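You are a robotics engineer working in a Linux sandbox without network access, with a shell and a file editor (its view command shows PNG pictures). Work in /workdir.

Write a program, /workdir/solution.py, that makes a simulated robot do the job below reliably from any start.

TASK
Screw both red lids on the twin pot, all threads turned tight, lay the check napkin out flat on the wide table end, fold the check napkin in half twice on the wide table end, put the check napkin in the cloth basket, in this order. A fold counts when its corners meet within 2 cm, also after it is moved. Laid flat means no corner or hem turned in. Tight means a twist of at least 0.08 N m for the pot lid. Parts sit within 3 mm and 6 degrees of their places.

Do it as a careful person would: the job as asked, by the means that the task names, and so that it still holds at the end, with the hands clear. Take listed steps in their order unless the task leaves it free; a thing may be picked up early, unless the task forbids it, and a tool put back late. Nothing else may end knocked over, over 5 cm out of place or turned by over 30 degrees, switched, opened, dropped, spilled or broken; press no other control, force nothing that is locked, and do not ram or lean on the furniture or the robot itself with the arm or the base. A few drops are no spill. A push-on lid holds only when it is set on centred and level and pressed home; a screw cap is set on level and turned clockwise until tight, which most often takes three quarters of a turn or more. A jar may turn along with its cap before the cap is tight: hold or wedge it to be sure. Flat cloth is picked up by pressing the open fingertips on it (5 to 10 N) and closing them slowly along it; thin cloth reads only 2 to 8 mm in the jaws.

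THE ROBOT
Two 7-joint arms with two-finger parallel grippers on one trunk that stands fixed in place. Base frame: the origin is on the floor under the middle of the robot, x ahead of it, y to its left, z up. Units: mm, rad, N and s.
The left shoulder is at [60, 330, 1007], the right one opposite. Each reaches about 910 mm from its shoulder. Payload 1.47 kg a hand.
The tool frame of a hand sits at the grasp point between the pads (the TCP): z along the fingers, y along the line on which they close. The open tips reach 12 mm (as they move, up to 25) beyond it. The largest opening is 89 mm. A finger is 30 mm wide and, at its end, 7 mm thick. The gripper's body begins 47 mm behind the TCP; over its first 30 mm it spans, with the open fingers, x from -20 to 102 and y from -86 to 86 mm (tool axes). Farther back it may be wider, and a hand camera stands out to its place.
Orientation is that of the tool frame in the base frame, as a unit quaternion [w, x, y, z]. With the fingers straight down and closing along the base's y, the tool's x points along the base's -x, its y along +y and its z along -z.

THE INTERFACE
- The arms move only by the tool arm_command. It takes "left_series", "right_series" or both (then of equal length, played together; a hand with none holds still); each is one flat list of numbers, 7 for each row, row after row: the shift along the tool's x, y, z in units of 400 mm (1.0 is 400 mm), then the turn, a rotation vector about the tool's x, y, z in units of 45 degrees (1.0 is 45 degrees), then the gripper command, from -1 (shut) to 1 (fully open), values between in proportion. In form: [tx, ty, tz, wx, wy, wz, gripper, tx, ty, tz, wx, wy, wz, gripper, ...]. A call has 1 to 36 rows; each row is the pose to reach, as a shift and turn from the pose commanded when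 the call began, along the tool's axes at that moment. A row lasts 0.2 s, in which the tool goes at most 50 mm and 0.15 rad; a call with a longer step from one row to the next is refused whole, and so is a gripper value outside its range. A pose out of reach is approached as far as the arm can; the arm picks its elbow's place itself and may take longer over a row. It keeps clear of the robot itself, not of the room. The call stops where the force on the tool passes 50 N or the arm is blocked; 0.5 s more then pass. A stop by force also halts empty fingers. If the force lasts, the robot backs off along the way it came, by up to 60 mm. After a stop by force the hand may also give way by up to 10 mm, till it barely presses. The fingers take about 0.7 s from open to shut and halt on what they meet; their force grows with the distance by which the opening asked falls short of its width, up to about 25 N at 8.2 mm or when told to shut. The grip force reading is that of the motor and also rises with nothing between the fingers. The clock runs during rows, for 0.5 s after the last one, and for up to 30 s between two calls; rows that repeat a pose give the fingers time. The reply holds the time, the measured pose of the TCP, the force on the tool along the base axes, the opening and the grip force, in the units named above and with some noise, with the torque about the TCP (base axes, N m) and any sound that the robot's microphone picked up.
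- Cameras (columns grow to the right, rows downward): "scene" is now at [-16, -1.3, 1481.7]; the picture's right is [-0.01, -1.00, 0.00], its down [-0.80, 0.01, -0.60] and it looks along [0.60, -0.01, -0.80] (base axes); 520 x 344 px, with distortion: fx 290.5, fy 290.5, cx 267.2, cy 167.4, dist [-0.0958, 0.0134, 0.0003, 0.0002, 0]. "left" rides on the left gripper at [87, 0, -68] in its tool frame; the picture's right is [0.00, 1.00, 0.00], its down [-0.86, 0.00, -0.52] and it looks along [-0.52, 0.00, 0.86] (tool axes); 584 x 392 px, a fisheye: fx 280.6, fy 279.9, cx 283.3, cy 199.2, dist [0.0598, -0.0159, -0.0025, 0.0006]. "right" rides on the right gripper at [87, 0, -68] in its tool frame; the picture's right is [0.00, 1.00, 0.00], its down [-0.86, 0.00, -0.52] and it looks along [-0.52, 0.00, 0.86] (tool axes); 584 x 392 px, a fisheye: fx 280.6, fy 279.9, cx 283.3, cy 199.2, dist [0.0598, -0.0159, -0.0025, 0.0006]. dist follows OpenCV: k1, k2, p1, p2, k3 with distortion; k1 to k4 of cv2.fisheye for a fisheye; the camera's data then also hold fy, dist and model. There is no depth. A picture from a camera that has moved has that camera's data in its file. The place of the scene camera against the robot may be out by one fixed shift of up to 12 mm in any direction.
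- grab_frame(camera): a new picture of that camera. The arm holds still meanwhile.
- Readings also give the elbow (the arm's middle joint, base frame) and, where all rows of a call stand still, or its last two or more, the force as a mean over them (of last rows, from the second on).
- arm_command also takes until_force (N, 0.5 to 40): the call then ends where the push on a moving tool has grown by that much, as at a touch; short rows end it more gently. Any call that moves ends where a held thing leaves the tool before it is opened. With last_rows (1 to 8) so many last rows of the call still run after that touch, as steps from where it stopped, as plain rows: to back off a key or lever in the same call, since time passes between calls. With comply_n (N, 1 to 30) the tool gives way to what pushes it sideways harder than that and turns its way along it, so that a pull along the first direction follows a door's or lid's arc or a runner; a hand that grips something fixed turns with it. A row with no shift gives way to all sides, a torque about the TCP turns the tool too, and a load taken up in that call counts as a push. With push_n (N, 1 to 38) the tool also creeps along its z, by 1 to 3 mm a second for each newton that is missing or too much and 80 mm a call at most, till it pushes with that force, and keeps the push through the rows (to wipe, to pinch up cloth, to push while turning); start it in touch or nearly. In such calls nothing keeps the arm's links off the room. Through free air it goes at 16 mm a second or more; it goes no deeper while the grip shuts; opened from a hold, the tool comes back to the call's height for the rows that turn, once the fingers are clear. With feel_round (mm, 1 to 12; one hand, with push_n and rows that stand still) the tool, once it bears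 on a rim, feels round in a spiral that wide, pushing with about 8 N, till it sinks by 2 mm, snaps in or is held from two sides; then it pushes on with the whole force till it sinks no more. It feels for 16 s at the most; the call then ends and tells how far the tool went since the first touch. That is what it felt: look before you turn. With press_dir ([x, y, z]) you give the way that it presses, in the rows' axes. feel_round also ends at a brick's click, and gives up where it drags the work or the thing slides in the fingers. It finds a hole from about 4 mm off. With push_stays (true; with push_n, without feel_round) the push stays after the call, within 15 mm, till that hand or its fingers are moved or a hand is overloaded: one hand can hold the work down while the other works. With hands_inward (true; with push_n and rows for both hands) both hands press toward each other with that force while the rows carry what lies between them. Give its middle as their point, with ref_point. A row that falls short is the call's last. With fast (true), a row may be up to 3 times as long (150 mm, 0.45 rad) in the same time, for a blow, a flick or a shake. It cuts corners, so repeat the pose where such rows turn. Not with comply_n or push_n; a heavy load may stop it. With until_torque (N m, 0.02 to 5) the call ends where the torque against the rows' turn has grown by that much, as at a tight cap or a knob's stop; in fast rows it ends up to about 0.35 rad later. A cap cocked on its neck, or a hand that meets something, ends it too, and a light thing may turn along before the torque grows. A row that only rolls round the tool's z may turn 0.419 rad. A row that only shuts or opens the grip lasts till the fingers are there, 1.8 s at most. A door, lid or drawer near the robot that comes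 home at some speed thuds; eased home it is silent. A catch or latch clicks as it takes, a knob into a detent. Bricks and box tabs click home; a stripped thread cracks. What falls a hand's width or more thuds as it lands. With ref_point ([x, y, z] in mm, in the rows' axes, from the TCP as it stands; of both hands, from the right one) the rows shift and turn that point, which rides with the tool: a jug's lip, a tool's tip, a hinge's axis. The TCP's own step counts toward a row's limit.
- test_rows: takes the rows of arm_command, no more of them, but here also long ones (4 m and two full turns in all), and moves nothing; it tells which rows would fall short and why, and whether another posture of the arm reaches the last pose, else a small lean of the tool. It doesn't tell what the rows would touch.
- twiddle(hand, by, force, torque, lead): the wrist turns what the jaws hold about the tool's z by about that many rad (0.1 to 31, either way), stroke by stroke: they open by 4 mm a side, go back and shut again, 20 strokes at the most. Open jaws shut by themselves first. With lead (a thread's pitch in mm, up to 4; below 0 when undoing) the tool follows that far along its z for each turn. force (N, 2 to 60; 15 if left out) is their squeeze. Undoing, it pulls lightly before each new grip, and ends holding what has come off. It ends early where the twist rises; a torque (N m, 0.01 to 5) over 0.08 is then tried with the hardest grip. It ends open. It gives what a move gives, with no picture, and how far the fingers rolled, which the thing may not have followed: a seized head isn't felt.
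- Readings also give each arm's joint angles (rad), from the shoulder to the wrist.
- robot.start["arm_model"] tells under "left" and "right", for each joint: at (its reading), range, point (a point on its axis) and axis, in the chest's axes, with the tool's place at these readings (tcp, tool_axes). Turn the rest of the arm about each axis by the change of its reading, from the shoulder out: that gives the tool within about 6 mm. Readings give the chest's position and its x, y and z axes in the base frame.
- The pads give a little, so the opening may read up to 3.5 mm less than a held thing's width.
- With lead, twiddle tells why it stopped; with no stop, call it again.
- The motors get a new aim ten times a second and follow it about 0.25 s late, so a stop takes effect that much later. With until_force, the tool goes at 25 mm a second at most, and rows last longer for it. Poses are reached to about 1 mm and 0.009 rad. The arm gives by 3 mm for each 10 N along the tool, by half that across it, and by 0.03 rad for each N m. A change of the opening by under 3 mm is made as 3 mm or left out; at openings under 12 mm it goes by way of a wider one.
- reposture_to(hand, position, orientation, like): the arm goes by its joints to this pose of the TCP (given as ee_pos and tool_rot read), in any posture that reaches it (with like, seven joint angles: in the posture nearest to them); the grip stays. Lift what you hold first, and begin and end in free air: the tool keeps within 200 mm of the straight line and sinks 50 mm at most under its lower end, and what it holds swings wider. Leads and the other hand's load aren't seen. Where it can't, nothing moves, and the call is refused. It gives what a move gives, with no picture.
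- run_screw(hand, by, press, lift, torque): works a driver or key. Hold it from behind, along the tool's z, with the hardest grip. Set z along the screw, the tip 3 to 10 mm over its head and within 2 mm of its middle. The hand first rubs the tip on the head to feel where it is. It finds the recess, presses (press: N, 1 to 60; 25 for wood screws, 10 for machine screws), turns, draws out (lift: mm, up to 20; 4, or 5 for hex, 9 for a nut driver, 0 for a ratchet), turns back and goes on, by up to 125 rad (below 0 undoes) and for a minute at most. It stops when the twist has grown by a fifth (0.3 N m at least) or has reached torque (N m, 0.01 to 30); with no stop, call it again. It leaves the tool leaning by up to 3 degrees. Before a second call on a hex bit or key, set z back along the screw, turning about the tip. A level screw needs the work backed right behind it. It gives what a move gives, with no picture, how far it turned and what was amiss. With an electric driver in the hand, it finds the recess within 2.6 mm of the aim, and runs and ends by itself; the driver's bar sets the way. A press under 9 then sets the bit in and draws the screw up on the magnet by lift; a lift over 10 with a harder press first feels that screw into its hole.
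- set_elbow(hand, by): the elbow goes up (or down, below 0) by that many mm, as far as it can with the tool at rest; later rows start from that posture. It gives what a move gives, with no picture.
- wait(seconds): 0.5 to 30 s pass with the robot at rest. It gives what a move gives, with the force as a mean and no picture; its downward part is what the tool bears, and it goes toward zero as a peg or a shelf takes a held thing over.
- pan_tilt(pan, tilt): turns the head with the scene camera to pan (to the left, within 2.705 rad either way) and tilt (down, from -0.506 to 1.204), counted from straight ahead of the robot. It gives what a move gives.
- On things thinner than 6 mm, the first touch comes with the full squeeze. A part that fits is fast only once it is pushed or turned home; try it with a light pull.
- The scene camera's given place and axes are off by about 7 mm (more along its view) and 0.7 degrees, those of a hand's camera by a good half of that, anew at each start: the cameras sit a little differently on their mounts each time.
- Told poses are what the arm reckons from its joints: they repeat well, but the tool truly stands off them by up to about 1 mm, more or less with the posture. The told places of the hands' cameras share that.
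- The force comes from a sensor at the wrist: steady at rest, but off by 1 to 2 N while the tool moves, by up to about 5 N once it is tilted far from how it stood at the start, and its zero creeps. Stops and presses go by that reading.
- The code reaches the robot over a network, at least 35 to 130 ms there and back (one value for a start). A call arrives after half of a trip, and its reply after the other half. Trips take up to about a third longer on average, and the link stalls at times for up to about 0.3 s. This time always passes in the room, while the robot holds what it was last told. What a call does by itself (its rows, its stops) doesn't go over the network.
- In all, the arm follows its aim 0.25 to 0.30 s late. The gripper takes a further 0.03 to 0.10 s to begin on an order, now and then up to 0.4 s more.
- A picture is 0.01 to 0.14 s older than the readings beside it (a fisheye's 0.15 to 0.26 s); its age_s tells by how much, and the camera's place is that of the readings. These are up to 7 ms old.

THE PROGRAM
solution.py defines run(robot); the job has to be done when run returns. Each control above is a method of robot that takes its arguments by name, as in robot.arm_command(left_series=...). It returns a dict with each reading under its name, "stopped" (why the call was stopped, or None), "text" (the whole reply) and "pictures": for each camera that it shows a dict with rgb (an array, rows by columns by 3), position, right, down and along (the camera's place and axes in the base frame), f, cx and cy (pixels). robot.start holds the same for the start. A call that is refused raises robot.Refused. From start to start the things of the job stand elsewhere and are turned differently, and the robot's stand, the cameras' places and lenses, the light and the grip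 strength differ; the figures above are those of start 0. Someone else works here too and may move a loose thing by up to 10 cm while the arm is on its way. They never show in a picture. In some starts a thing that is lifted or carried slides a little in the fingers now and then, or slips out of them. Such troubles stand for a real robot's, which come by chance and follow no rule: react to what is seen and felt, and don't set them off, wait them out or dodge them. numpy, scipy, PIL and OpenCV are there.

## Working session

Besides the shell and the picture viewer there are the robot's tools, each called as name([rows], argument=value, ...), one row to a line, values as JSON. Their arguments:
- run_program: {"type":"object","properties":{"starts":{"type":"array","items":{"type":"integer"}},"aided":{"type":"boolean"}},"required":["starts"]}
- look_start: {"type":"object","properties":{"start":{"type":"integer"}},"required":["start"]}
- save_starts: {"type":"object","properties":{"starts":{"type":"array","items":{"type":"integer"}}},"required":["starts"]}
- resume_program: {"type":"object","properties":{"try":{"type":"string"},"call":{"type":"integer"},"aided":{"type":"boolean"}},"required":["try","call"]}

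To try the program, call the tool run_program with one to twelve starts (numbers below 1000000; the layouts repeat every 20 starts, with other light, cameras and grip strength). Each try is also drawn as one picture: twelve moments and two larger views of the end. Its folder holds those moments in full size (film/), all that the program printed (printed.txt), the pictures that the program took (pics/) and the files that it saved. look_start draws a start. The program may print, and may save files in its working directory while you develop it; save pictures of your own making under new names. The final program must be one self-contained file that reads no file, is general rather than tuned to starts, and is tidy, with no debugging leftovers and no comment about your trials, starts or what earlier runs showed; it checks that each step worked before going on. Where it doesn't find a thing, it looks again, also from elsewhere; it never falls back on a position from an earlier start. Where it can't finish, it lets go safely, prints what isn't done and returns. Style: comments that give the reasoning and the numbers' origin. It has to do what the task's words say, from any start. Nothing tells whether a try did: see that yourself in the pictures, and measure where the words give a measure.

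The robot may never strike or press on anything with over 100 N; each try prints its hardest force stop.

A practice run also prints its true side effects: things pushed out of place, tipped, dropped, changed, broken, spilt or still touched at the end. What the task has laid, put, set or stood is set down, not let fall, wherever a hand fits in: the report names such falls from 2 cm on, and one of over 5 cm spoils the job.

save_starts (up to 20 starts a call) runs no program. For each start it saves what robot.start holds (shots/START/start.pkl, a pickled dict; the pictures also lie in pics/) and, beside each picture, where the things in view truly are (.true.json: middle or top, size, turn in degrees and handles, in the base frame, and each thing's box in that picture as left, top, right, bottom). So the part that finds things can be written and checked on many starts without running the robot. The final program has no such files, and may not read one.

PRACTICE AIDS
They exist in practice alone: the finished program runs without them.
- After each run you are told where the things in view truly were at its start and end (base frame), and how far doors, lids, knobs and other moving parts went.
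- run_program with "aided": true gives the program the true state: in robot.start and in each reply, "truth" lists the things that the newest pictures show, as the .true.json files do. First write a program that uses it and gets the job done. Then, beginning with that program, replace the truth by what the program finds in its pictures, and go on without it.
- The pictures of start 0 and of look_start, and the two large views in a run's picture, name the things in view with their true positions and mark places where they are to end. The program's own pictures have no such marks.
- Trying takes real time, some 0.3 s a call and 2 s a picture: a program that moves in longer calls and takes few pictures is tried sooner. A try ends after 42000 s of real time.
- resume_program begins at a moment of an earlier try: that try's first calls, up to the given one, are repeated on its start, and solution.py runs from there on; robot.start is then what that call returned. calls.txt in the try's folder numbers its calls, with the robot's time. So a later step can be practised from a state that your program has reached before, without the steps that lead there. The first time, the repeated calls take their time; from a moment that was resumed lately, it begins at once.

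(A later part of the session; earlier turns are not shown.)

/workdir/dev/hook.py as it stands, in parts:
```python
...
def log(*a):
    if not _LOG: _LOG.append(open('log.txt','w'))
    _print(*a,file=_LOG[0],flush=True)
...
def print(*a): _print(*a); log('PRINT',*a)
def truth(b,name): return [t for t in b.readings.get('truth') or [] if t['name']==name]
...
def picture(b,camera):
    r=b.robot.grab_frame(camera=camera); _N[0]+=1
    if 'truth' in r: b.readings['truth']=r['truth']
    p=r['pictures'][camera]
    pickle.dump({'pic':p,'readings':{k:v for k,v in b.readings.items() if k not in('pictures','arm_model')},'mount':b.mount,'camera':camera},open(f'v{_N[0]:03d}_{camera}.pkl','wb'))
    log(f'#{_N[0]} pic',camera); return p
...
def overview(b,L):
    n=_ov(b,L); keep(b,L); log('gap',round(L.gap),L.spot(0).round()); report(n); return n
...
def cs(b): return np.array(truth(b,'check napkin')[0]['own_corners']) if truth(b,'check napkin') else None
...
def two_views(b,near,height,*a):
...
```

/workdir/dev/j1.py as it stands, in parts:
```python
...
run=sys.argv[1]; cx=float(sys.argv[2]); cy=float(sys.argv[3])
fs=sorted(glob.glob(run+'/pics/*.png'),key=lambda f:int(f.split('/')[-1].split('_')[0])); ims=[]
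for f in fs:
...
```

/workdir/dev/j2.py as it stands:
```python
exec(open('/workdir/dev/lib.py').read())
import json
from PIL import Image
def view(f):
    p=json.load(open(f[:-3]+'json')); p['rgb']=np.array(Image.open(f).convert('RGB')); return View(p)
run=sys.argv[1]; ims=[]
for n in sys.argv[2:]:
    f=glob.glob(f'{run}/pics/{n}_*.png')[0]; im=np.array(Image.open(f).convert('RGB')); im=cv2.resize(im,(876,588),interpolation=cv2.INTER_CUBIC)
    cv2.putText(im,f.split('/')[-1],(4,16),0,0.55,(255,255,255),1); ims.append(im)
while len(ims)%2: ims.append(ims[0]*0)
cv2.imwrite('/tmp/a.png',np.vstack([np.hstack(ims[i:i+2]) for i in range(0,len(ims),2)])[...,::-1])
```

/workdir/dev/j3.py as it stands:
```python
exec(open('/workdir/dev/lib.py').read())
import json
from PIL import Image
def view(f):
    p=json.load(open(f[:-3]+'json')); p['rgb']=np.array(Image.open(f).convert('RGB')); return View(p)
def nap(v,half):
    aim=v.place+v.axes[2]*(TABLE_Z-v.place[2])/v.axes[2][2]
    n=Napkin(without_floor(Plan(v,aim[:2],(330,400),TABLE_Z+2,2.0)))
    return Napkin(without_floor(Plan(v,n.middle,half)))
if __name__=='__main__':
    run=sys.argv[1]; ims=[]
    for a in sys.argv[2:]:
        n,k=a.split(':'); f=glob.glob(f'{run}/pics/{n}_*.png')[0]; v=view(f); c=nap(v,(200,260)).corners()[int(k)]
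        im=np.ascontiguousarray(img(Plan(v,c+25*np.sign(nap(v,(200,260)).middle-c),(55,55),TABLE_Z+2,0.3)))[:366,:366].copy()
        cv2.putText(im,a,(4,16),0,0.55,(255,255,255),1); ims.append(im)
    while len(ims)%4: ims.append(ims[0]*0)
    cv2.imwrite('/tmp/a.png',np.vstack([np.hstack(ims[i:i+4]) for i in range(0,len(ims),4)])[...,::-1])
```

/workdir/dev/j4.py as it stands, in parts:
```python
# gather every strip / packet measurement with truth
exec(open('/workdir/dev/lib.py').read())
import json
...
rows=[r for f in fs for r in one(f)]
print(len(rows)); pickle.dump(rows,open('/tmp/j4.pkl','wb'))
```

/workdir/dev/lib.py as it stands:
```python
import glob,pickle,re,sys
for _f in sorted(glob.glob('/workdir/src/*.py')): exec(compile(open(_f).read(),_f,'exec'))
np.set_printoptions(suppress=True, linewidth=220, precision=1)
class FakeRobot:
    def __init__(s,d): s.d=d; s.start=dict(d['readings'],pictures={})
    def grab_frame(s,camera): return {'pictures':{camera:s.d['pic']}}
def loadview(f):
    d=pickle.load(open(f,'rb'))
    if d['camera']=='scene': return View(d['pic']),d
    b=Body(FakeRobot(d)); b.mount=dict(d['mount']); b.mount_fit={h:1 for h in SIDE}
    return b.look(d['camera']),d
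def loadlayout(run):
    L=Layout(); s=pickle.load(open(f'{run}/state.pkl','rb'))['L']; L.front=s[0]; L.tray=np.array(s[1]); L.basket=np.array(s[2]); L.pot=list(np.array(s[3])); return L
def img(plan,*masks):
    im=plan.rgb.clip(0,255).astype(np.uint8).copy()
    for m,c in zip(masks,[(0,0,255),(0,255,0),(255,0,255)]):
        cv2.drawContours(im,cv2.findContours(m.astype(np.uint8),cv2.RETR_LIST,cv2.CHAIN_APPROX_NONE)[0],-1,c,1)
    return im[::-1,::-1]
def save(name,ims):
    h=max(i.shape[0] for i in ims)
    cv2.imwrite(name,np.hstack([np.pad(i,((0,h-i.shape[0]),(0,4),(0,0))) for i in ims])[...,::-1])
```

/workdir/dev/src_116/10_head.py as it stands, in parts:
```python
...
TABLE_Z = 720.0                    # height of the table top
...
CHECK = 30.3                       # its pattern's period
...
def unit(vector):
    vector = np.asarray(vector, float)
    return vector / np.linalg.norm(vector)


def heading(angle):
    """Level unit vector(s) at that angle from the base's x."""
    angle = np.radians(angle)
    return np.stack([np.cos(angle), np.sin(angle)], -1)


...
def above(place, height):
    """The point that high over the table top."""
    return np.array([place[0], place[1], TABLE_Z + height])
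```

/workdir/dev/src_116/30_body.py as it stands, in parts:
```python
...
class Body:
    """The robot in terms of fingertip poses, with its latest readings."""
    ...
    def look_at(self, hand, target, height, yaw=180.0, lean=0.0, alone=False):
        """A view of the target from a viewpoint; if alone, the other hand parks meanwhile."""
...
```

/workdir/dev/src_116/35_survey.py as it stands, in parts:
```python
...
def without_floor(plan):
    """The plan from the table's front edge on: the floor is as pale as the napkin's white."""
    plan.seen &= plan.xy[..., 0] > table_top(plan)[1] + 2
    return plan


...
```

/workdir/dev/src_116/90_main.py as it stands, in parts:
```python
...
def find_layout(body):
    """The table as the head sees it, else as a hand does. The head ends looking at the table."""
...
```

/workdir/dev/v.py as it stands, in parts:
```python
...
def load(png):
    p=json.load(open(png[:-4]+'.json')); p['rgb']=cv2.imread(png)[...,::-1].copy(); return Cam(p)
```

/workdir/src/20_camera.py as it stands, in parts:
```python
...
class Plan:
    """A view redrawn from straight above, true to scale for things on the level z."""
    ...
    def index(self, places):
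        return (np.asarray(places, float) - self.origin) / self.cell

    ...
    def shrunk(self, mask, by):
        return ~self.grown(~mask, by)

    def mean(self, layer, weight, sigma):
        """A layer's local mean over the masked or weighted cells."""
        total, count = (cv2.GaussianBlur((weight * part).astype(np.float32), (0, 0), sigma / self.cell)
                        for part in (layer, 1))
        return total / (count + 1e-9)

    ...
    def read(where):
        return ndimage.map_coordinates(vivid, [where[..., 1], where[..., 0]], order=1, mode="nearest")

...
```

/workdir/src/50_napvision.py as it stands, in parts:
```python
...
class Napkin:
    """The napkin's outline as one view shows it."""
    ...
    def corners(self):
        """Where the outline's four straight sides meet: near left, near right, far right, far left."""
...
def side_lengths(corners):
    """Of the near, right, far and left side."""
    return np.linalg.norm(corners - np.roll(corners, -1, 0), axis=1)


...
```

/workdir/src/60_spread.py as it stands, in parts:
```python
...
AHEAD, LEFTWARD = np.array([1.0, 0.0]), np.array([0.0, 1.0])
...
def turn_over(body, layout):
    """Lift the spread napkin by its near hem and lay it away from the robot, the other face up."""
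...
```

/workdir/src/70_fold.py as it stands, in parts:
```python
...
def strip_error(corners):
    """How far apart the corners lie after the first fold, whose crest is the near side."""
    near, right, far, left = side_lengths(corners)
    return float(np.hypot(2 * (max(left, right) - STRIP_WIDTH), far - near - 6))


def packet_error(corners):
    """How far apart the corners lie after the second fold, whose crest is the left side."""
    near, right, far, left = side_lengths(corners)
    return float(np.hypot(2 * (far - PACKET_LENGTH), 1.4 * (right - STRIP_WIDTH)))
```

```bash
cd /workdir && cat > dev/j5.py <<'EOF'
exec(open('/workdir/dev/lib.py').read())
R=pickle.load(open('/tmp/j4.pkl','rb'))
def wave(n,place,direction,sig):
    plan=n.plan; i=np.round(plan.index(place)).astype(int); sl=tuple(slice(max(0,a-45),a+46) for a in i)
    if not hasattr(n,'sw'):
        cloth=plan.shrunk(n.mask&plan.seen,2); n.sw=cloth*(plan.blueness-plan.mean(plan.blueness,cloth,12))
    d=plan.xy[sl]-place
    return (np.exp(-(d**2).sum(-1)/(2*sig**2))*n.sw[sl]*np.exp(2j*np.pi*d@direction/CHECK)).sum()
def height(N,C,k,ins,sig=9):
    """relative heights at offsets ins (along x inward, along y inward) from corner k"""
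    out=[]
    for a,b in ins:
        P=[c[k]+a*unit(c[3-k]-c[k])+b*unit(c[k^1]-c[k]) for c in C]
        ph=np.angle(wave(N[1],P[1],AHEAD,sig)/wave(N[0],P[0],AHEAD,sig))/(2*np.pi)*CHECK
        sl=[(p[0]-n.plan.view.place[0])/(n.plan.view.place[2]-TABLE_Z) for n,p in zip(N,P)]
        out.append(ph/(sl[1]-sl[0]))
    return np.array(out)
rows=[]
for r in R:
    s=side_lengths(r['c']); kind='strip' if s[0]>350 else 'packet'
    if not (120<s[1]<160 and (380<s[0]<440 or 190<s[0]<235)): continue
    try: N=[Napkin(without_floor(Plan(v,r['c'].mean(0),(120,260),TABLE_Z+2))) for v in r['views']]
    except Setback: continue
    C=[n.corners() for n in N]
    for k in ((2,3) if kind=='strip' else (2,)):
        own=r['own'][np.argsort(np.linalg.norm(r['own'][:,:2]-r['c'][k],axis=1))[:2 if kind=='strip' else 4]]
        d=np.linalg.norm(own[:,None]-own,axis=2).max()
        H=height(N,C,k,[(12,12),(22,22),(12,32),(32,12),(60,70),(20,90)])
        rows.append(dict(run=r['run'],pic=r['pic'],kind=kind,k=k,d=d,H=H,z=own[:,2]-720,ins=((own[:,:2]-r['c'][k])*np.sign(r['c'].mean(0)-r['c'][k])),err=strip_error(r['c']) if kind=='strip' else packet_error(r['c'])))
pickle.dump(rows,open('/tmp/j5.pkl','wb'))
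for kind in ('strip','packet'):
    print(kind,sum(r['kind']==kind for r in rows))
    for r in sorted(rows,key=lambda r:-(r['H'][:4].max()-r['H'][4])):
        if r['kind']==kind and (r['d']>17 or r['H'][:4].max()-r['H'][4]>6):
            print(r['run'],r['pic'],r['k'],'d',round(r['d']),'err',round(r['err']),'H',(r['H'][[0,1,2,3,5]]-r['H'][4]).round().astype(int),'z',r['z'].astype(int),r['ins'].astype(int).tolist())
EOF
time python3 dev/j5.py
```

```text
strip 294
095_start146 239 2 d 9 err 8 H [13 10 11  7  3] z [5 1] [[7, 8], [-1, 11]]
108_start195 121 2 d 5 err 8 H [10  7  8  5  1] z [5 7] [[5, 8], [7, 12]]
109_start199 447 3 d 7 err 6 H [7 6 9 3 7] z [1 3] [[11, 4], [17, 6]]
094_start127 242 2 d 5 err 7 H [9 7 7 6 0] z [3 1] [[1, 1], [1, 6]]
095_start140 205 2 d 7 err 9 H [9 6 6 4 3] z [4 5] [[6, 4], [1, 9]]
115_start235 190 3 d 20 err 7 H [8 6 8 5 0] z [16  1] [[8, 9], [13, 22]]
094_start135 197 2 d 29 err 7 H [3 5 8 1 6] z [1 1] [[-1, 6], [27, -2]]
094_start122 250 2 d 28 err 9 H [2 4 8 0 7] z [10  1] [[5, 7], [31, 1]]
095_start148 213 2 d 4 err 1 H [8 5 5 4 2] z [2 1] [[5, 2], [3, 5]]
095_start154 584 2 d 1 err 5 H [ 7  5  5  4 -2] z [1 1] [[4, 4], [3, 5]]
095_start157 78 2 d 4 err 1 H [7 4 2 6 0] z [1 5] [[-1, 1], [-1, 1]]
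098_start182 103 2 d 2 err 6 H [7 4 3 5 0] z [1 2] [[0, 2], [-1, 3]]
095_start144 194 2 d 6 err 1 H [3 3 7 2 2] z [1 1] [[3, 0], [2, 6]]
098_start178 208 2 d 10 err 3 H [7 6 6 5 0] z [ 1 11] [[4, 4], [3, 7]]
094_start126 78 2 d 6 err 5 H [7 5 5 6 0] z [3 1] [[4, 1], [4, 7]]
108_start187 194 2 d 2 err 5 H [6 5 5 4 1] z [1 2] [[0, 1], [-2, 2]]
109_start207 152 2 d 6 err 3 H [ 6  4  2  5 -1] z [7 1] [[0, 3], [2, 4]]
090_start99 160 2 d 2 err 2 H [ 6  4  4  3 -1] z [2 3] [[2, 0], [2, 2]]
094_start120 124 3 d 18 err 5 H [4 4 5 4 1] z [1 1] [[1, 5], [15, 16]]
096_start165 235 2 d 21 err 5 H [4 2 2 2 0] z [10  0] [[1, 2], [13, 16]]
090_start99 160 3 d 20 err 2 H [2 2 3 1 1] z [6 0] [[5, 3], [15, 19]]
098_start173 115 3 d 22 err 1 H [3 2 3 2 1] z [9 1] [[0, 4], [16, 17]]
108_start193 96 3 d 22 err 3 H [2 2 2 1 1] z [ 1 21] [[7, 4], [15, 10]]
095_start142 96 3 d 18 err 2 H [ 2 -2 -1 -1  2] z [1 5] [[4, 0], [7, 17]]
096_start161 272 3 d 18 err 2 H [ 0 -1 -2 -2 -1] z [ 3 18] [[3, 3], [10, 9]]
096_start165 235 3 d 18 err 5 H [-2 -1 -1 -1  0] z [ 1 16] [[6, 3], [15, 8]]
packet 149
095_start140 241 2 d 17 err 22 H [17  9  6 12  2] z [10  8 13 11] [[3, 6], [4, 9], [14, 5], [20, 4]]
095_start140 228 2 d 24 err 17 H [12  9  7  9  3] z [1 5 5 5] [[4, 4], [15, 1], [0, 17], [20, 4]]
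095_start146 262 2 d 24 err 12 H [12  9  9  6  3] z [8 8 5 2] [[-1, 6], [5, 11], [14, 4], [6, 26]]
090_start86 304 2 d 10 err 5 H [12 10  9  9  1] z [11 10 10  7] [[2, 5], [6, 4], [4, 6], [2, 13]]
108_start186 259 2 d 10 err 11 H [11  6  5  5  1] z [9 9 9 8] [[0, 9], [2, 10], [7, 8], [10, 6]]
090_start92 192 2 d 11 err 9 H [11  7  4  7  1] z [10 11  9 16] [[3, 1], [6, 3], [6, 6], [3, 10]]
115_start236 204 2 d 9 err 7 H [11  8  6  6 -1] z [10  8 16 10] [[1, 3], [2, 4], [5, 1], [5, 4]]
096_start160 188 2 d 7 err 6 H [10  6  3  6  1] z [10 13  9 10] [[-1, 5], [4, 4], [-1, 7], [3, 7]]
108_start186 246 2 d 13 err 10 H [10  6  7  4  2] z [4 4 2 4] [[2, 6], [6, 5], [9, 3], [-2, 10]]
095_start157 102 2 d 16 err 5 H [9 6 4 7 0] z [4 9 3 6] [[1, 1], [3, 5], [7, 1], [1, 16]]
090_start92 179 2 d 12 err 5 H [ 9  7  5  7 -1] z [ 1 10  2  5] [[3, 2], [2, 4], [6, 3], [4, 13]]
096_start160 175 2 d 10 err 4 H [9 6 6 6 1] z [5 5 4 4] [[2, 1], [-2, 2], [3, 1], [-3, 9]]
109_start200 200 2 d 6 err 3 H [9 7 5 7 1] z [14 11 10 10] [[2, 2], [2, 3], [3, 5], [2, 6]]
096_start167 172 2 d 48 err 1 H [9 9 9 9 1] z [9 1 1 1] [[0, 3], [0, 7], [6, 6], [17, 47]]
109_start196 292 2 d 22 err 8 H [9 6 6 6 1] z [6 7 4 0] [[0, -2], [5, 0], [10, -1], [12, 15]]
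095_start157 115 2 d 8 err 9 H [9 6 2 7 1] z [12 11 10 16] [[-1, 2], [3, 4], [1, 6], [6, 4]]
108_start188 124 2 d 6 err 8 H [ 9  6  4  7 -1] z [ 9  8 12  9] [[-1, 3], [1, 3], [4, 3], [4, 4]]
098_start177 111 2 d 16 err 3 H [ 9  6  6  6 -1] z [ 5 12  6  8] [[1, 2], [2, 2], [5, 3], [7, 16]]
109_start211 199 2 d 14 err 8 H [9 6 4 6 0] z [ 6  5 11  8] [[6, 1], [7, 2], [1, 9], [4, 15]]
096_start164 184 2 d 6 err 9 H [9 5 3 7 0] z [11 10 13 12] [[2, 6], [5, 7], [8, 5], [6, 8]]
109_start211 212 2 d 9 err 6 H [9 5 3 6 0] z [10  9 16  8] [[2, 6], [2, 7], [4, 7], [1, 8]]
096_start161 308 2 d 11 err 7 H [ 8  4  4  5 -1] z [ 9  6 17  6] [[1, 3], [3, 2], [6, 2], [8, 1]]
115_start235 211 2 d 21 err 16 H [7 7 8 7 0] z [1 5 1 5] [[6, 1], [4, 8], [-1, 18], [16, 19]]
108_start185 139 2 d 4 err 4 H [ 8  7  4  7 -1] z [ 9 11  7 10] [[-1, 4], [1, 5], [1, 5], [0, 6]]
095_start140 131 2 d 14 err 8 H [8 6 8 5 2] z [4 1 3 4] [[-1, 5], [6, 1], [6, 1], [0, 13]]
096_start169 249 2 d 9 err 8 H [8 6 8 4 2] z [6 7 6 7] [[2, 4], [5, 3], [6, 5], [2, 12]]
115_start237 266 2 d 10 err 4 H [8 5 3 5 0] z [14 14  5 12] [[3, 5], [2, 7], [-1, 8], [4, 8]]
109_start200 187 2 d 9 err 3 H [8 6 5 6 1] z [6 8 5 5] [[3, 1], [1, 3], [4, 3], [0, 9]]
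115_start240 213 2 d 8 err 9 H [8 5 3 6 1] z [ 9  9  8 12] [[-1, 4], [3, 3], [-1, 5], [5, 2]]
095_start154 619 2 d 8 err 10 H [ 8  5  5  5 -1] z [13 11 10 11] [[1, 4], [8, 5], [5, 8], [9, 4]]
109_start202 341 2 d 7 err 7 H [8 5 4 5 0] z [13  7  9  8] [[3, 3], [1, 5], [2, 5], [2, 5]]
108_start189 143 2 d 6 err 9 H [8 6 5 6 1] z [ 9 13  8 10] [[0, 6], [2, 6], [-1, 7], [2, 7]]
108_start195 156 2 d 3 err 4 H [8 6 5 3 2] z [11  9 11 12] [[1, 2], [3, 3], [3, 4], [3, 4]]
094_start132 224 2 d 10 err 7 H [8 5 5 3 0] z [ 6  6 11  5] [[2, 3], [5, 2], [6, 3], [-1, 8]]
115_start239 299 2 d 5 err 10 H [8 5 4 6 0] z [ 7 11  8  9] [[2, 6], [4, 5], [3, 7], [4, 7]]
109_start207 290 2 d 15 err 7 H [ 7  4  2  6 -1] z [15  5 16 13] [[3, 5], [0, 8], [4, 7], [12, 10]]
090_start99 193 2 d 16 err 7 H [7 6 6 5 0] z [ 8 10  5 10] [[2, 3], [4, 6], [6, 5], [15, 12]]
096_start165 270 2 d 15 err 8 H [7 3 3 2 0] z [20  5  6  7] [[5, 6], [2, 8], [3, 9], [6, 9]]
094_start129 102 2 d 13 err 7 H [7 5 4 5 0] z [4 6 8 6] [[4, 2], [5, 6], [6, 5], [2, 15]]
098_start179 144 2 d 15 err 11 H [7 4 4 4 0] z [5 9 5 9] [[4, 2], [5, 2], [7, 2], [3, 16]]
115_start238 324 2 d 12 err 11 H [7 5 4 6 1] z [10 10  9  5] [[2, 1], [0, 6], [10, 1], [10, 2]]
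095_start154 606 2 d 26 err 7 H [6 4 7 2 0] z [1 2 4 1] [[1, 4], [9, 4], [8, 7], [16, 25]]
096_start167 185 2 d 6 err 7 H [7 4 3 5 0] z [14  8  8  9] [[3, 4], [4, 4], [3, 5], [0, 6]]
115_start236 191 2 d 8 err 5 H [7 5 5 4 0] z [10  6  5  6] [[4, 3], [1, 5], [5, 4], [0, 8]]
108_start189 130 2 d 6 err 4 H [ 7  6  5  6 -1] z [4 4 8 5] [[4, 3], [2, 5], [2, 6], [0, 8]]
109_start196 305 2 d 10 err 9 H [7 5 3 5 1] z [ 5 12 11  9] [[0, 2], [-1, 2], [8, 1], [9, 3]]
090_start80 219 2 d 10 err 12 H [7 3 1 4 0] z [11 19 12 10] [[2, 6], [4, 5], [3, 6], [1, 8]]
095_start146 101 2 d 23 err 15 H [ 7  5  4  5 -3] z [8 6 1 7] [[4, 9], [0, 11], [14, 3], [14, 25]]
096_start169 262 2 d 6 err 12 H [7 5 5 4 1] z [12 13 11 12] [[2, 5], [5, 4], [2, 9], [5, 8]]
090_start83 194 2 d 7 err 14 H [7 5 3 6 0] z [ 9 11  8 10] [[2, 5], [5, 3], [1, 7], [7, 5]]
108_start188 111 2 d 8 err 9 H [ 7  5  5  6 -1] z [3 2 4 2] [[1, 3], [1, 6], [6, 4], [8, 2]]
109_start197 189 2 d 10 err 12 H [7 4 2 5 1] z [14  9  8  8] [[6, 4], [1, 8], [-1, 8], [5, 7]]
108_start193 132 2 d 10 err 11 H [7 4 2 5 0] z [ 6 15  5  6] [[3, 5], [4, 5], [3, 8], [6, 8]]
115_start241 211 2 d 15 err 3 H [7 5 6 4 1] z [11 10  1  9] [[1, 0], [1, 0], [-2, 10], [10, 12]]
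094_start123 115 2 d 9 err 6 H [7 5 4 6 1] z [6 6 6 5] [[5, 2], [5, 4], [7, 1], [2, 8]]
115_start239 285 2 d 7 err 9 H [7 5 6 5 2] z [4 3 3 3] [[5, 5], [6, 5], [4, 7], [1, 10]]
098_start181 117 2 d 10 err 3 H [7 5 5 5 1] z [2 6 3 3] [[2, 1], [2, 3], [5, 6], [-1, 10]]
090_start93 187 2 d 10 err 7 H [7 5 4 5 0] z [4 1 4 1] [[4, 2], [6, 0], [6, 10], [12, 2]]
095_start144 231 2 d 9 err 12 H [5 4 7 4 2] z [13 17 12 10] [[2, 3], [4, 4], [7, -1], [9, 6]]
096_start164 171 2 d 11 err 3 H [ 6  5  3  6 -1] z [8 5 5 4] [[4, 5], [-1, 7], [4, 6], [0, 14]]
095_start157 324 2 d 55 err 48 H [-6  0  6 -3  1] z [1 1 2 3] [[16, 14], [8, 24], [-1, 37], [41, 1]]
095_start143 103 2 d 15 err 27 H [6 5 6 5 0] z [4 5 5 8] [[7, 3], [11, 5], [12, 3], [3, 15]]
090_start83 181 2 d 21 err 12 H [6 5 4 5 1] z [3 2 2 7] [[2, 7], [8, 3], [14, 1], [1, 17]]
108_start192 136 2 d 7 err 11 H [6 4 3 6 0] z [12  9  9  8] [[7, 4], [6, 6], [5, 7], [4, 9]]
098_start182 126 2 d 14 err 7 H [6 4 3 4 1] z [ 7  6 11  9] [[2, 4], [5, 2], [2, 5], [3, 16]]
090_start87 201 2 d 7 err 15 H [6 4 2 5 0] z [10  8 12  9] [[3, 6], [5, 8], [9, 4], [8, 6]]
108_start187 216 2 d 14 err 6 H [6 5 6 3 3] z [3 7 2 7] [[3, 4], [1, 5], [5, 2], [2, 15]]
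094_start139 102 2 d 14 err 3 H [ 6  5  4  4 -3] z [6 3 1 6] [[0, 4], [3, 4], [5, 2], [6, 15]]
108_start187 229 2 d 3 err 6 H [6 5 5 4 2] z [9 7 6 8] [[2, 4], [3, 4], [3, 5], [2, 6]]
109_start202 328 2 d 9 err 4 H [6 4 5 4 0] z [7 3 4 4] [[3, 4], [4, 5], [4, 5], [1, 12]]
095_start145 207 2 d 25 err 23 H [6 5 5 4 0] z [1 5 4 5] [[2, 13], [19, 5], [21, -3], [16, 16]]
096_start168 405 2 d 17 err 12 H [6 5 4 6 2] z [10  9  7 20] [[1, 5], [9, 4], [17, 4], [11, 14]]
094_start126 205 2 d 35 err 22 H [ 6  4  5  2 -1] z [6 4 1 7] [[5, 9], [4, 10], [25, 4], [1, 29]]
096_start165 257 2 d 38 err 4 H [6 3 2 3 1] z [14  1  1  0] [[3, 4], [3, 6], [7, 5], [23, 33]]
098_start172 114 2 d 19 err 8 H [6 5 6 3 1] z [6 1 1 1] [[4, 4], [1, 7], [8, 6], [6, 22]]
090_start99 179 2 d 20 err 8 H [6 5 6 3 1] z [1 3 1 6] [[1, 1], [2, 3], [3, 16], [16, 14]]
095_start141 107 2 d 40 err 22 H [ 5  4  1  4 -1] z [6 4 1 9] [[-1, 14], [21, 17], [34, -4], [20, 30]]
094_start135 219 2 d 22 err 15 H [4 4 5 4 0] z [1 7 4 7] [[11, 1], [8, 8], [1, 16], [23, 13]]
108_start193 119 2 d 24 err 6 H [5 4 2 4 0] z [9 1 1 0] [[3, 3], [4, 2], [6, 4], [14, 22]]
095_start148 237 2 d 25 err 18 H [3 3 5 1 2] z [1 3 1 4] [[10, 5], [1, 14], [16, 3], [2, 24]]
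095_start144 218 2 d 20 err 7 H [3 3 5 2 1] z [10  4  3  7] [[2, 2], [3, 1], [8, -3], [6, 16]]
096_start168 392 2 d 28 err 5 H [5 4 3 5 2] z [ 6  4 17  0] [[1, 4], [4, 14], [8, 15], [27, 14]]
094_start122 155 2 d 18 err 11 H [ 4  4  1  5 -1] z [1 9 6 1] [[3, 4], [12, 2], [12, 3], [14, 18]]
092_start89 27 2 d 26 err 24 H [ 4  3  4  3 -1] z [3 1 3 4] [[5, 11], [18, 1], [18, 2], [0, 19]]
094_start139 295 2 d 22 err 10 H [4 2 2 2 0] z [ 6  8 10  1] [[0, 9], [8, 5], [13, 4], [-2, 17]]
095_start145 109 2 d 24 err 15 H [2 1 2 4 0] z [7 6 1 7] [[3, 5], [11, 0], [13, -1], [4, 20]]
109_start207 277 2 d 23 err 7 H [ 3  2  1  4 -1] z [4 5 1 6] [[5, 3], [5, 6], [-2, 13], [20, 14]]
115_start247 285 2 d 22 err 6 H [3 3 4 3 0] z [ 9 10  8  6] [[3, 1], [5, 3], [6, 3], [17, 18]]
115_start247 272 2 d 29 err 7 H [1 3 4 2 0] z [4 6 2 2] [[3, 0], [3, 5], [5, 4], [14, 27]]
096_start161 294 2 d 50 err 9 H [ 3  1  3  1 -2] z [1 1 6 1] [[3, 2], [7, 2], [8, 1], [25, 47]]
096_start171 191 2 d 30 err 25 H [3 2 3 1 1] z [1 1 1 6] [[1, 13], [17, 2], [18, 2], [12, 31]]
098_start173 138 2 d 17 err 4 H [2 2 3 1 0] z [2 1 1 4] [[5, 2], [6, 1], [-2, 12], [14, 16]]
114_start227 123 2 d 18 err 6 H [ 3  2  2  1 -2] z [ 6  7  1 10] [[3, -1], [4, 3], [0, 10], [15, 5]]
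094_start126 100 2 d 66 err 49 H [ 1  1  1  2 -6] z [1 1 9 1] [[-4, 24], [34, 3], [19, 41], [58, 1]]
090_start86 180 2 d 65 err 44 H [ 1 -1  0  0 -3] z [1 4 7 7] [[-3, -1], [17, 15], [54, -26], [56, -27]]
095_start141 217 2 d 51 err 13 H [-10  -9  -9 -10 -11] z [1 1 1 1] [[-2, -1], [3, 1], [5, 0], [15, 47]]
real	0m22.362s
user	0m21.684s
sys	0m1.506s
```

```bash
cd /workdir && cat > dev/j6.py <<'EOF'
src=open('/workdir/dev/j5.py').read(); exec(open('/workdir/dev/j3.py').read().split("if __name__")[0]); exec(src[src.index('def wave'):src.index('rows=[]')])
for run in sorted(glob.glob('runs/110*')+glob.glob('runs/116*')):
    fs=sorted(glob.glob(run+'/pics/*.png'),key=lambda f:int(f.split('/')[-1].split('_')[0])); s=run[5:]
    for name,idx,ks in (('flat',(-11,-10),(0,1,2,3)),('strip',(-9,-8),(2,3)),('packet',(-5,-4),(2,))):
        try:
            V=[view(fs[i]) for i in idx]; m=nap(V[0],(170,235)).middle
            N=[Napkin(without_floor(Plan(v,m,(170,260)))) for v in V]; C=[n.corners() for n in N]; s+=' '+name
            for k in ks:
                H=height(N,C,k,[(12,12),(22,22),(12,32),(32,12),(60,70)]); s+=' '+str((H[:4]-H[4]).round().astype(int).tolist()).replace(' ','')
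        except Exception as e: s+=' '+str(e)
    print(s)
EOF
python3 dev/j6.py; python3 dev/j2.py runs/116_start251 174 1011; 
```

```text
110_start220 flat [2,1,2,1] [2,1,2,1] [2,1,0,2] [2,1,2,1] strip [5,4,2,4] [1,1,1,0] packet [5,4,4,5]
110_start221 flat [-1,-1,0,-2] [3,3,4,3] [2,2,3,1] [3,1,2,1] strip [6,4,5,3] [6,3,3,2] packet [9,7,8,6]
110_start222 flat [0,0,1,-1] [4,2,3,2] [2,2,1,3] [2,1,2,1] strip [4,3,2,4] [3,1,2,1] packet [4,4,3,4]
110_start223 flat [1,0,0,0] [3,2,3,2] [0,2,2,4] [1,0,1,0] strip [3,3,2,5] [2,1,1,1] packet [7,5,3,7]
110_start224 flat [2,2,1,2] [4,2,3,2] [1,1,0,2] [1,0,0,1] strip [4,2,1,3] [2,1,1,1] packet [7,5,4,5]
110_start225 flat [0,0,0,0] [5,3,3,3] [1,1,1,3] [0,-1,-1,-1] strip [5,4,4,4] [2,0,0,1] packet [6,4,4,5]
110_start226 flat [0,1,2,1] [3,2,3,2] [0,1,0,2] [1,0,0,0] strip [3,3,2,3] [1,0,0,0] packet [8,6,5,7]
110_start227 flat [0,0,-1,0] [6,2,3,4] [-2,-1,-1,-2] [5,3,4,2] strip [5,3,3,2] [4,1,2,0] packet [5,2,2,1]
110_start228 flat [5,5,6,4] [4,3,4,2] [2,1,1,1] [4,2,1,1] strip [3,2,3,3] [6,3,3,3] packet [1,1,1,2]
110_start229 flat [1,0,0,1] [2,1,1,1] [0,0,0,2] [1,0,0,0] strip [3,2,0,3] [0,-1,-1,-1] packet [3,2,-1,2]
110_start230 flat [1,0,1,0] [3,2,2,2] [3,2,2,4] [1,0,0,0] strip [5,3,2,5] [0,-1,0,0] packet [7,5,4,6]
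110_start231 flat [2,3,3,2] [3,2,3,3] [4,2,2,2] [1,0,1,0] strip [5,4,4,3] [0,-1,1,0] packet [5,3,3,2]
116_start248 the napkin is not in view strip [6,4,6,3] [1,-1,-1,0] packet [4,2,5,1]
116_start249 flat [2,1,1,1] [3,2,2,2] [0,1,0,3] [2,1,1,1] strip [4,3,2,5] [1,0,1,1] packet [9,5,5,7]
116_start250 flat [0,0,1,-1] [4,2,3,3] [1,0,0,1] [0,0,-1,0] strip [2,1,1,2] [0,-1,-1,-1] packet [4,3,3,3]
116_start251 flat [3,1,3,0] [0,0,0,-1] [1,0,-1,-1] [3,3,3,2] strip [1,1,0,0] [-3,-2,-2,-3] packet [7,8,10,5]
116_start252 flat [-1,-1,0,-1] [3,2,3,2] [2,2,2,4] [0,-1,0,0] strip [4,3,3,4] [1,0,0,0] packet [6,4,4,5]
116_start253 flat [1,1,2,1] [5,3,2,4] [2,2,2,2] [2,1,1,1] strip [16,12,11,10] [3,2,2,2] packet [12,12,15,10]
116_start254 flat [0,0,0,0] [4,3,3,3] [-1,0,0,0] [2,1,1,0] strip [2,2,2,2] [3,1,0,0] packet [3,3,4,2]
116_start255 flat [0,0,1,0] [2,2,1,1] [5,2,1,1] [0,-1,-1,-1] strip [5,2,2,1] [11,9,11,7] packet [-1,1,-2,-1]
116_start256 flat [2,1,1,1] [0,0,1,0] [2,1,0,1] [0,1,1,0] strip [4,1,0,2] [2,1,2,0] packet [2,4,5,1]
116_start257 flat [2,2,1,2] [3,2,2,2] [0,1,0,2] [2,1,1,1] strip [4,2,0,4] [2,1,1,1] packet [5,4,2,5]
116_start258 flat [0,0,0,0] [4,2,3,2] [1,1,1,1] [1,1,0,1] strip [3,2,3,2] [2,1,1,1] packet [6,5,5,4]
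116_start259 flat [6,4,5,4] [-1,-2,-1,-1] [0,0,1,0] [4,2,2,3] strip [-3,-3,-3,-3] [4,5,3,5] packet [0,0,1,0]
```

View /tmp/a.png

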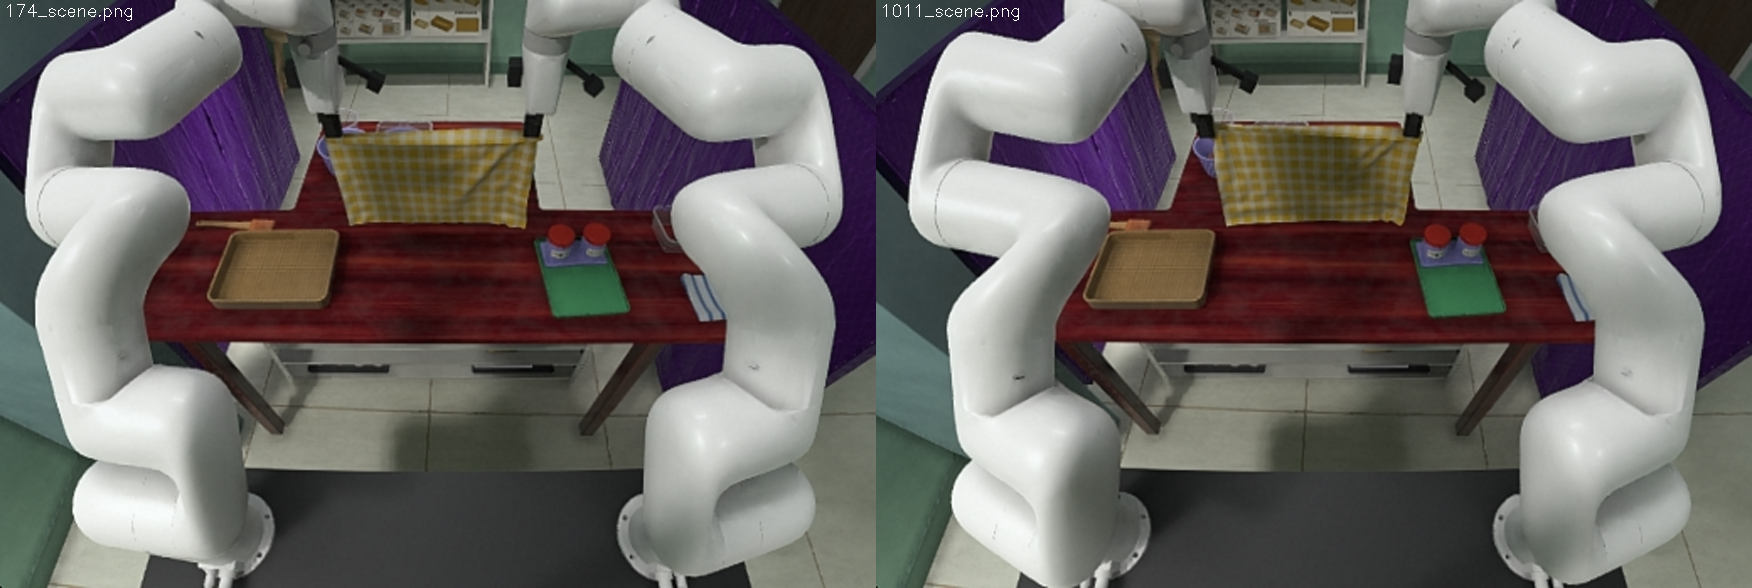

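```bash
cd /workdir && cat dev/q26.py dev/build.sh; echo; sed -n 160,200p runs/116_start251/calls.txt | tr '\n' ';'; for n in 174 180 187 202 208 210; do ls runs/116_start251/pics/${n}_*.json; done; python3 -c "
import json;print({k:v for k,v in json.load(open('/workdir/runs/116_start251/pics/208_right.json')).items()})"; grep -c grab_frame runs/116_start251/calls.txt; ls runs/116_start251/pics/*.png | sed 's/.*\///' | sort -n | awk '{print NR-3, $0}' | sed -n 25,34p;  grep grab_frame runs/116_start251/calls.txt | awk '{print NR, $0}' | sed -n 22,31p
```

```text
def run(robot):
    b=Body(robot); b.stage='nap'; L=find_layout(b)
    for p in truth(b,'twin pot'): L.pot=[np.array(p['centre'][:2])+s*41*heading(p['yaw']) for s in (1,-1)]
    try: stow_napkin(b,L,0); print('done')
    except Setback as e: print('not done:',e)
    print('real',round(_time.time()-_T0))
#!/bin/bash
cd /workdir; cat src/*.py "$@" > solution.py; python3 -m py_compile solution.py && rm -rf __pycache__

160 365.2 s arm_command;161 366.7 s arm_command;162 371.5 s arm_command;163 372.7 s arm_command;164 374.1 s arm_command;165 378.3 s arm_command;166 378.4 s grab_frame;167 381.5 s arm_command;168 383.7 s arm_command;169 388.1 s arm_command;170 389.1 s arm_command;171 392.8 s arm_command;172 392.8 s grab_frame;173 395.8 s arm_command;174 395.9 s grab_frame;175 399.9 s arm_command;176 402.1 s arm_command;177 407.0 s arm_command;178 408.2 s arm_command;179 413.8 s arm_command;180 417.4 s reposture_to;181 418.8 s arm_command;182 418.9 s grab_frame;183 421.1 s arm_command;184 421.1 s grab_frame;185 422.9 s arm_command;186 425.3 s arm_command;187 432.7 s arm_command;188 437.6 s arm_command;189 440.1 s arm_command;190 446.7 s arm_command;191 446.8 s grab_frame;192 448.1 s arm_command;193 449.4 s arm_command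;194 453.4 s arm_command;195 453.4 s grab_frame;196 457.9 s arm_command;197 460.1 s arm_command;198 469.1 s arm_command;199 470.4 s arm_command;200 473.6 s arm_command;runs/116_start251/pics/174_scene.json
runs/116_start251/pics/180_right.json
runs/116_start251/pics/187_right.json
runs/116_start251/pics/202_right.json
runs/116_start251/pics/208_right.json
runs/116_start251/pics/210_right.json
{'position': [545.8, 28.1, 1140.7], 'right': [-0.0036, -1.0, -0.001], 'down': [-0.9815, 0.0034, 0.1911], 'along': [-0.1911, 0.0017, -0.9815], 'f': 280.6, 'cx': 283.3, 'cy': 199.2, 'fy': 279.9, 'dist': [0.0598, -0.0159, -0.0025, 0.0006], 'model': 'fisheye', 'age_s': 0.198}
178
22 150_right.png
23 153_right.png
24 161_scene.png
25 165_right.png
26 174_scene.png
27 180_right.png
28 187_right.png
29 202_right.png
30 208_right.png
31 210_right.png
22 121 248.9 s grab_frame
23 123 251.2 s grab_frame
24 130 274.9 s grab_frame
25 134 281.5 s grab_frame
26 142 305.8 s grab_frame
27 148 319.2 s grab_frame
28 154 333.6 s grab_frame
29 166 378.4 s grab_frame
30 172 392.8 s grab_frame
31 174 395.9 s grab_frame
```

```bash
cd /workdir && cat > dev/q28.py <<'EOF'

def run(robot):
    b=Body(robot); b.stage='nap'; L=find_layout(b)
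    for p in truth(b,'twin pot'): L.pot=[np.array(p['centre'][:2])+s*41*heading(p['yaw']) for s in (1,-1)]
    try:
        n=overview(b,L); log('CORNERS',cs(b).tolist())
        c=n.corners()
        b.look_at('right',above(c[2:].mean(0)+[0,-130],0),170,180,0)
        turn_over(b,L); b.picture('scene')
        n=overview(b,L); log('CORNERS',cs(b).tolist())
        two_views(b,n.middle,410,0)
    except Setback as e: print('not done:',e)
    print('real',round(_time.time()-_T0))
EOF
dev/build.sh dev/hook.py dev/q28.py
```

```text
(no output)
```

resume_program(try="116_start251", call=172, aided=true)

```text
start 251: the program ran to its end; ended at 454 s after 26 calls; force stops 0; side effects: none; picture: runs/117_start251/film.png
truly, at the start (base frame, mm): twin pot middle [638.0, -282.0, 759.0], turned -86.0 degrees; pot lid middle [531.0, -244.0, 731.0], turned -86.0 degrees; pot lid middle [536.0, -334.0, 731.0], turned -86.0 degrees; check napkin middle [631.0, 20.0, 739.0], its own corners [[568.0, 74.0, 724.0], [610.0, -60.0, 731.0], [583.0, -90.0, 738.0], [675.0, 94.0, 721.0]], 30% lying open; wide table end top [615.0, 0.0, 720.0], turned 90.0 degrees; cloth basket top [590.0, 350.0, 724.0], turned -92.0 degrees; cloth basket middle [590.0, 350.0, 737.0], turned -92.0 degrees; pot tray middle [583.0, -286.0, 726.0], turned -86.0 degrees
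truly, at the end (base frame, mm): twin pot middle [647.0, -294.0, 759.0], turned -86.0 degrees; pot lid middle [644.0, -253.0, 790.0], turned -86.0 degrees; pot lid middle [649.0, -335.0, 790.0], turned -104.0 degrees; check napkin middle [657.0, 29.0, 722.0], its own corners [[538.0, 237.0, 736.0], [536.0, -178.0, 740.0], [749.0, -174.0, 745.0], [749.0, 230.0, 730.0]], 85% lying open; wide table end top [615.0, 0.0, 720.0], turned 90.0 degrees; cloth basket top [594.0, 386.0, 724.0], turned -90.0 degrees; cloth basket middle [594.0, 386.0, 737.0], turned -90.0 degrees
real 1294
```

```bash
cd /workdir; cp dev/final_116.py solution.py; cut -c1-330 runs/117_start251/log.txt | sed 's/ j=\[[^]]*\]//g'; ls runs/117_start251/pics/*.png | sed 's/.*\///' | tr '\n' ' '; python3 dev/j2.py runs/117_start251 $(ls runs/117_start251/pics/*.png | sed 's/.*\///; s/_.*//' | tail -7 | grep -v XXX | sed -n '1p;3p;4p;5p;6p;7p')
```

```text
#1 t=397.1 R[351,-440,241] y180 l[0,0] e1.8 op88.8 F[0.4,-0.2,-0.2] tz0.02     | [[711,232,721],[708,-185,721],[470,-180,725],[467,223,726]] top732 o0.93
#2 pic scene
#3 t=402.6 R[465,31,302] y180 l[20,0] e1.3 op88.8 F[0.5,0.1,-0.1] tz0.0 L[350,440,240] y180 l[0,0] e0.5 op88.8 F[1.0,-0.1,-0.1] tz0.03     | [[711,232,721],[708,-185,721],[470,-180,725],[467,223,726]] top732 o0.93
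#4 pic right
gap 474 [429.  27.]
SEEN [[468, 231], [469, -178], [727, -184], [728, 232]] sides [408, 258, 416, 260] gaps [4, 1, 5, 3] area 0.958
CORNERS [[711.0, 232.0, 721.0], [708.0, -185.0, 721.0], [470.0, -180.0, 725.0], [467.0, 223.0, 726.0]]
#5 t=405.6 R[700,-106,77] y180 l[0,0] e0.4 op88.8 F[0.5,-0.2,-0.3] tz0.02     | [[711,232,721],[708,-185,721],[470,-180,725],[467,223,726]] top732 o0.93
#6 pic right
>> turn_over
#7 t=408.4 R[492,26,303] y180 l[20,0] e1.2 op88.8 F[0.6,-0.1,0.0] tz0.01 L[350,440,239] y180 l[0,0] e0.7 op88.8 F[0.7,0.0,-0.2] tz0.01     | [[711,232,721],[708,-185,721],[470,-180,725],[467,223,726]] top732 o0.93
#8 pic right
gap 474 [429.  26.]
SEEN [[468, 231], [469, -179], [727, -184], [728, 232]] sides [409, 258, 416, 261] gaps [6, 1, 5, 3] area 0.96
>> take_near_hem
GOAL left [468, 231] -> [494, 207] 270
GOAL right [469, -179] -> [495, -161] 90
#9 t=412.8 L[493,206,45] y270 l[0,0] e1.6 op31.5 F[1.0,0.1,0.1] tz0.01 R[497,-161,44] y90 l[0,0] e1.6 op31.9 F[0.4,0.1,-0.3] tz0.01     | [[711,232,721],[708,-185,721],[470,-180,725],[467,223,726]] top732 o0.93
#10 t=415.0 L[494.2,206.9,5.4] y270 l[0,0] e0.6 op31.5 F[0.7,-0.1,0.0] tz0.02 R[496.0,-160.6,6.4] y90 l[0,0] e1.1 op31.9 F[0.6,-0.1,-0.2] tz0.02  {'until_force': 8}   | [[711,232,721],[708,-185,721],[470,-180,725],[467,223,726]] top732 o0.93
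#11 t=424.0 L[494.5,206.3,1.0] y270 l[0,0] e4.5 op2.1 F[-0.2,0.5,6.3] tz0.02 R[495.9,-160.0,0.6] y90 l[0,0] e5.9 op2.1 F[-1.1,-1.0,7.6] tz0.01  {'push_n': 6}   | [[700,233,721],[696,-186,721],[486,-179,720],[483,223,727]] top734 o0.88
#12 t=425.2 L[494.1,207.4,5.7] y270 l[0,0] e3.3 op2.1 F[0.8,-0.1,-0.4] tz0.02 R[494.6,-161.3,4.9] y90 l[0,0] e4.0 op2.1 F[0.5,0.1,-0.5] tz0.0     | [[700,233,721],[696,-186,721],[485,-181,721],[481,224,727]] top738 o0.88
#13 t=429.4 L[690,205,292] y270 l[2,0] e1.0 op2.1 F[0.8,0.0,-0.2] tz0.04 R[689,-153,295] y90 l[4,0] e1.9 op2.1 F[0.6,0.0,-0.3] tz0.01     | [[684,232,782],[677,-180,788],[683,-173,1007],[682,222,1001]] top1028 o0.14
#14 t=430.8 L[690,215,293] y270 l[2,0] e57.2 op2.1 F[0.7,-1.3,-0.4] tz0.01 R[689,-162,294] y90 l[4,0] e58.3 op2.1 F[0.3,0.9,-0.4] tz0.01  {'until_force': 1.5} ASKED  | [[676,231,784],[671,-179,787],[682,-183,1007],[681,232,1002]] top1027 o0.07
HANG 377  l:c3@22 r:c2@23
#15 t=433.2 L[449,211,278] y270 l[0,0] e0.5 op2.1 F[0.7,0.1,-0.4] tz0.03 R[449,-161,279] y90 l[0,-1] e1.9 op2.1 F[0.7,0.1,-0.4] tz0.01     | [[458,231,768],[452,-181,770],[443,-182,992],[440,227,988]] top1012 o0.13
#16 t=438.2 L[748,213,20] y270 l[0,0] e2.1 op2.1 F[0.8,-0.4,-0.2] tz0.03 R[748,-157,20] y90 l[2,0] e2.8 op2.1 F[0.6,0.1,-0.5] tz0.02     | [[537,237,736],[537,-178,740],[741,-178,733],[739,230,730]] top753 o0.8
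#17 t=440.2 L[748,213,19] y270 l[0,0] e0.3 op46.0 F[1.0,-0.1,-0.4] tz0.02 R[748,-157,19] y90 l[2,0] e1.3 op45.6 F[0.6,0.0,-0.4] tz0.02     | [[538,237,736],[536,-178,740],[749,-174,745],[749,230,730]] top745 o0.85
#18 t=441.6 L[749,213,80] y270 l[2,0] e1.1 op46.0 F[1.0,0.1,0.2] tz0.02 R[748,-157,78] y90 l[4,1] e0.6 op45.6 F[0.9,-0.3,-0.1] tz0.02     | [[538,237,736],[536,-178,740],[749,-174,745],[749,230,730]] top745 o0.85
#19 pic scene
#20 t=445.7 R[493,25,302] y180 l[20,0] e1.1 op88.8 F[0.6,-0.2,-0.2] tz0.03 L[350,440,240] y180 l[0,0] e0.5 op88.8 F[1.1,0.0,-0.2] tz0.02     | [[538,237,736],[536,-178,740],[749,-174,745],[749,230,730]] top745 o0.85
#21 pic right
gap 474 [429.  27.]
SEEN [[542, 240], [531, -177], [765, -175], [774, 237]] sides [417, 234, 412, 232] gaps [1, 5, 4, 1] area 0.869
CORNERS [[538.0, 237.0, 736.0], [536.0, -178.0, 740.0], [749.0, -174.0, 745.0], [749.0, 230.0, 730.0]]
#22 t=447.9 R[649,-2,303] y180 l[10,6] e1.0 op88.8 F[0.7,0.1,-0.2] tz0.02 L[350,440,240] y180 l[0,0] e0.6 op88.8 F[0.8,0.2,-0.3] tz0.03     | [[538,237,736],[536,-178,740],[749,-174,745],[749,230,730]] top745 o0.85
#23 pic right
#24 t=453.8 R[576,30,322] y350 l[3,2] e0.6 op88.8 F[0.4,-0.3,-0.4] tz0.02 L[350,440,240] y180 l[0,0] e0.5 op88.8 F[0.7,-0.2,-0.1] tz0.02     | [[538,237,736],[536,-178,740],[749,-174,745],[749,230,730]] top745 o0.85
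#25 pic right
FLAT blunt [11, 9, 9, 12] over [11, 11, 9, 12] lack [26, 145, 4, 0] shear -5.3 c0:in5z16 c1:in13z20 c2:in7z25 c3:in14z10 off[-8. -1.] tskew 2 0.85
PRINT real 1294
211_right.png 214_scene.png 216_right.png 218_right.png 220_right.png 232_scene.png 234_right.png 236_right.png 238_right.png 
```

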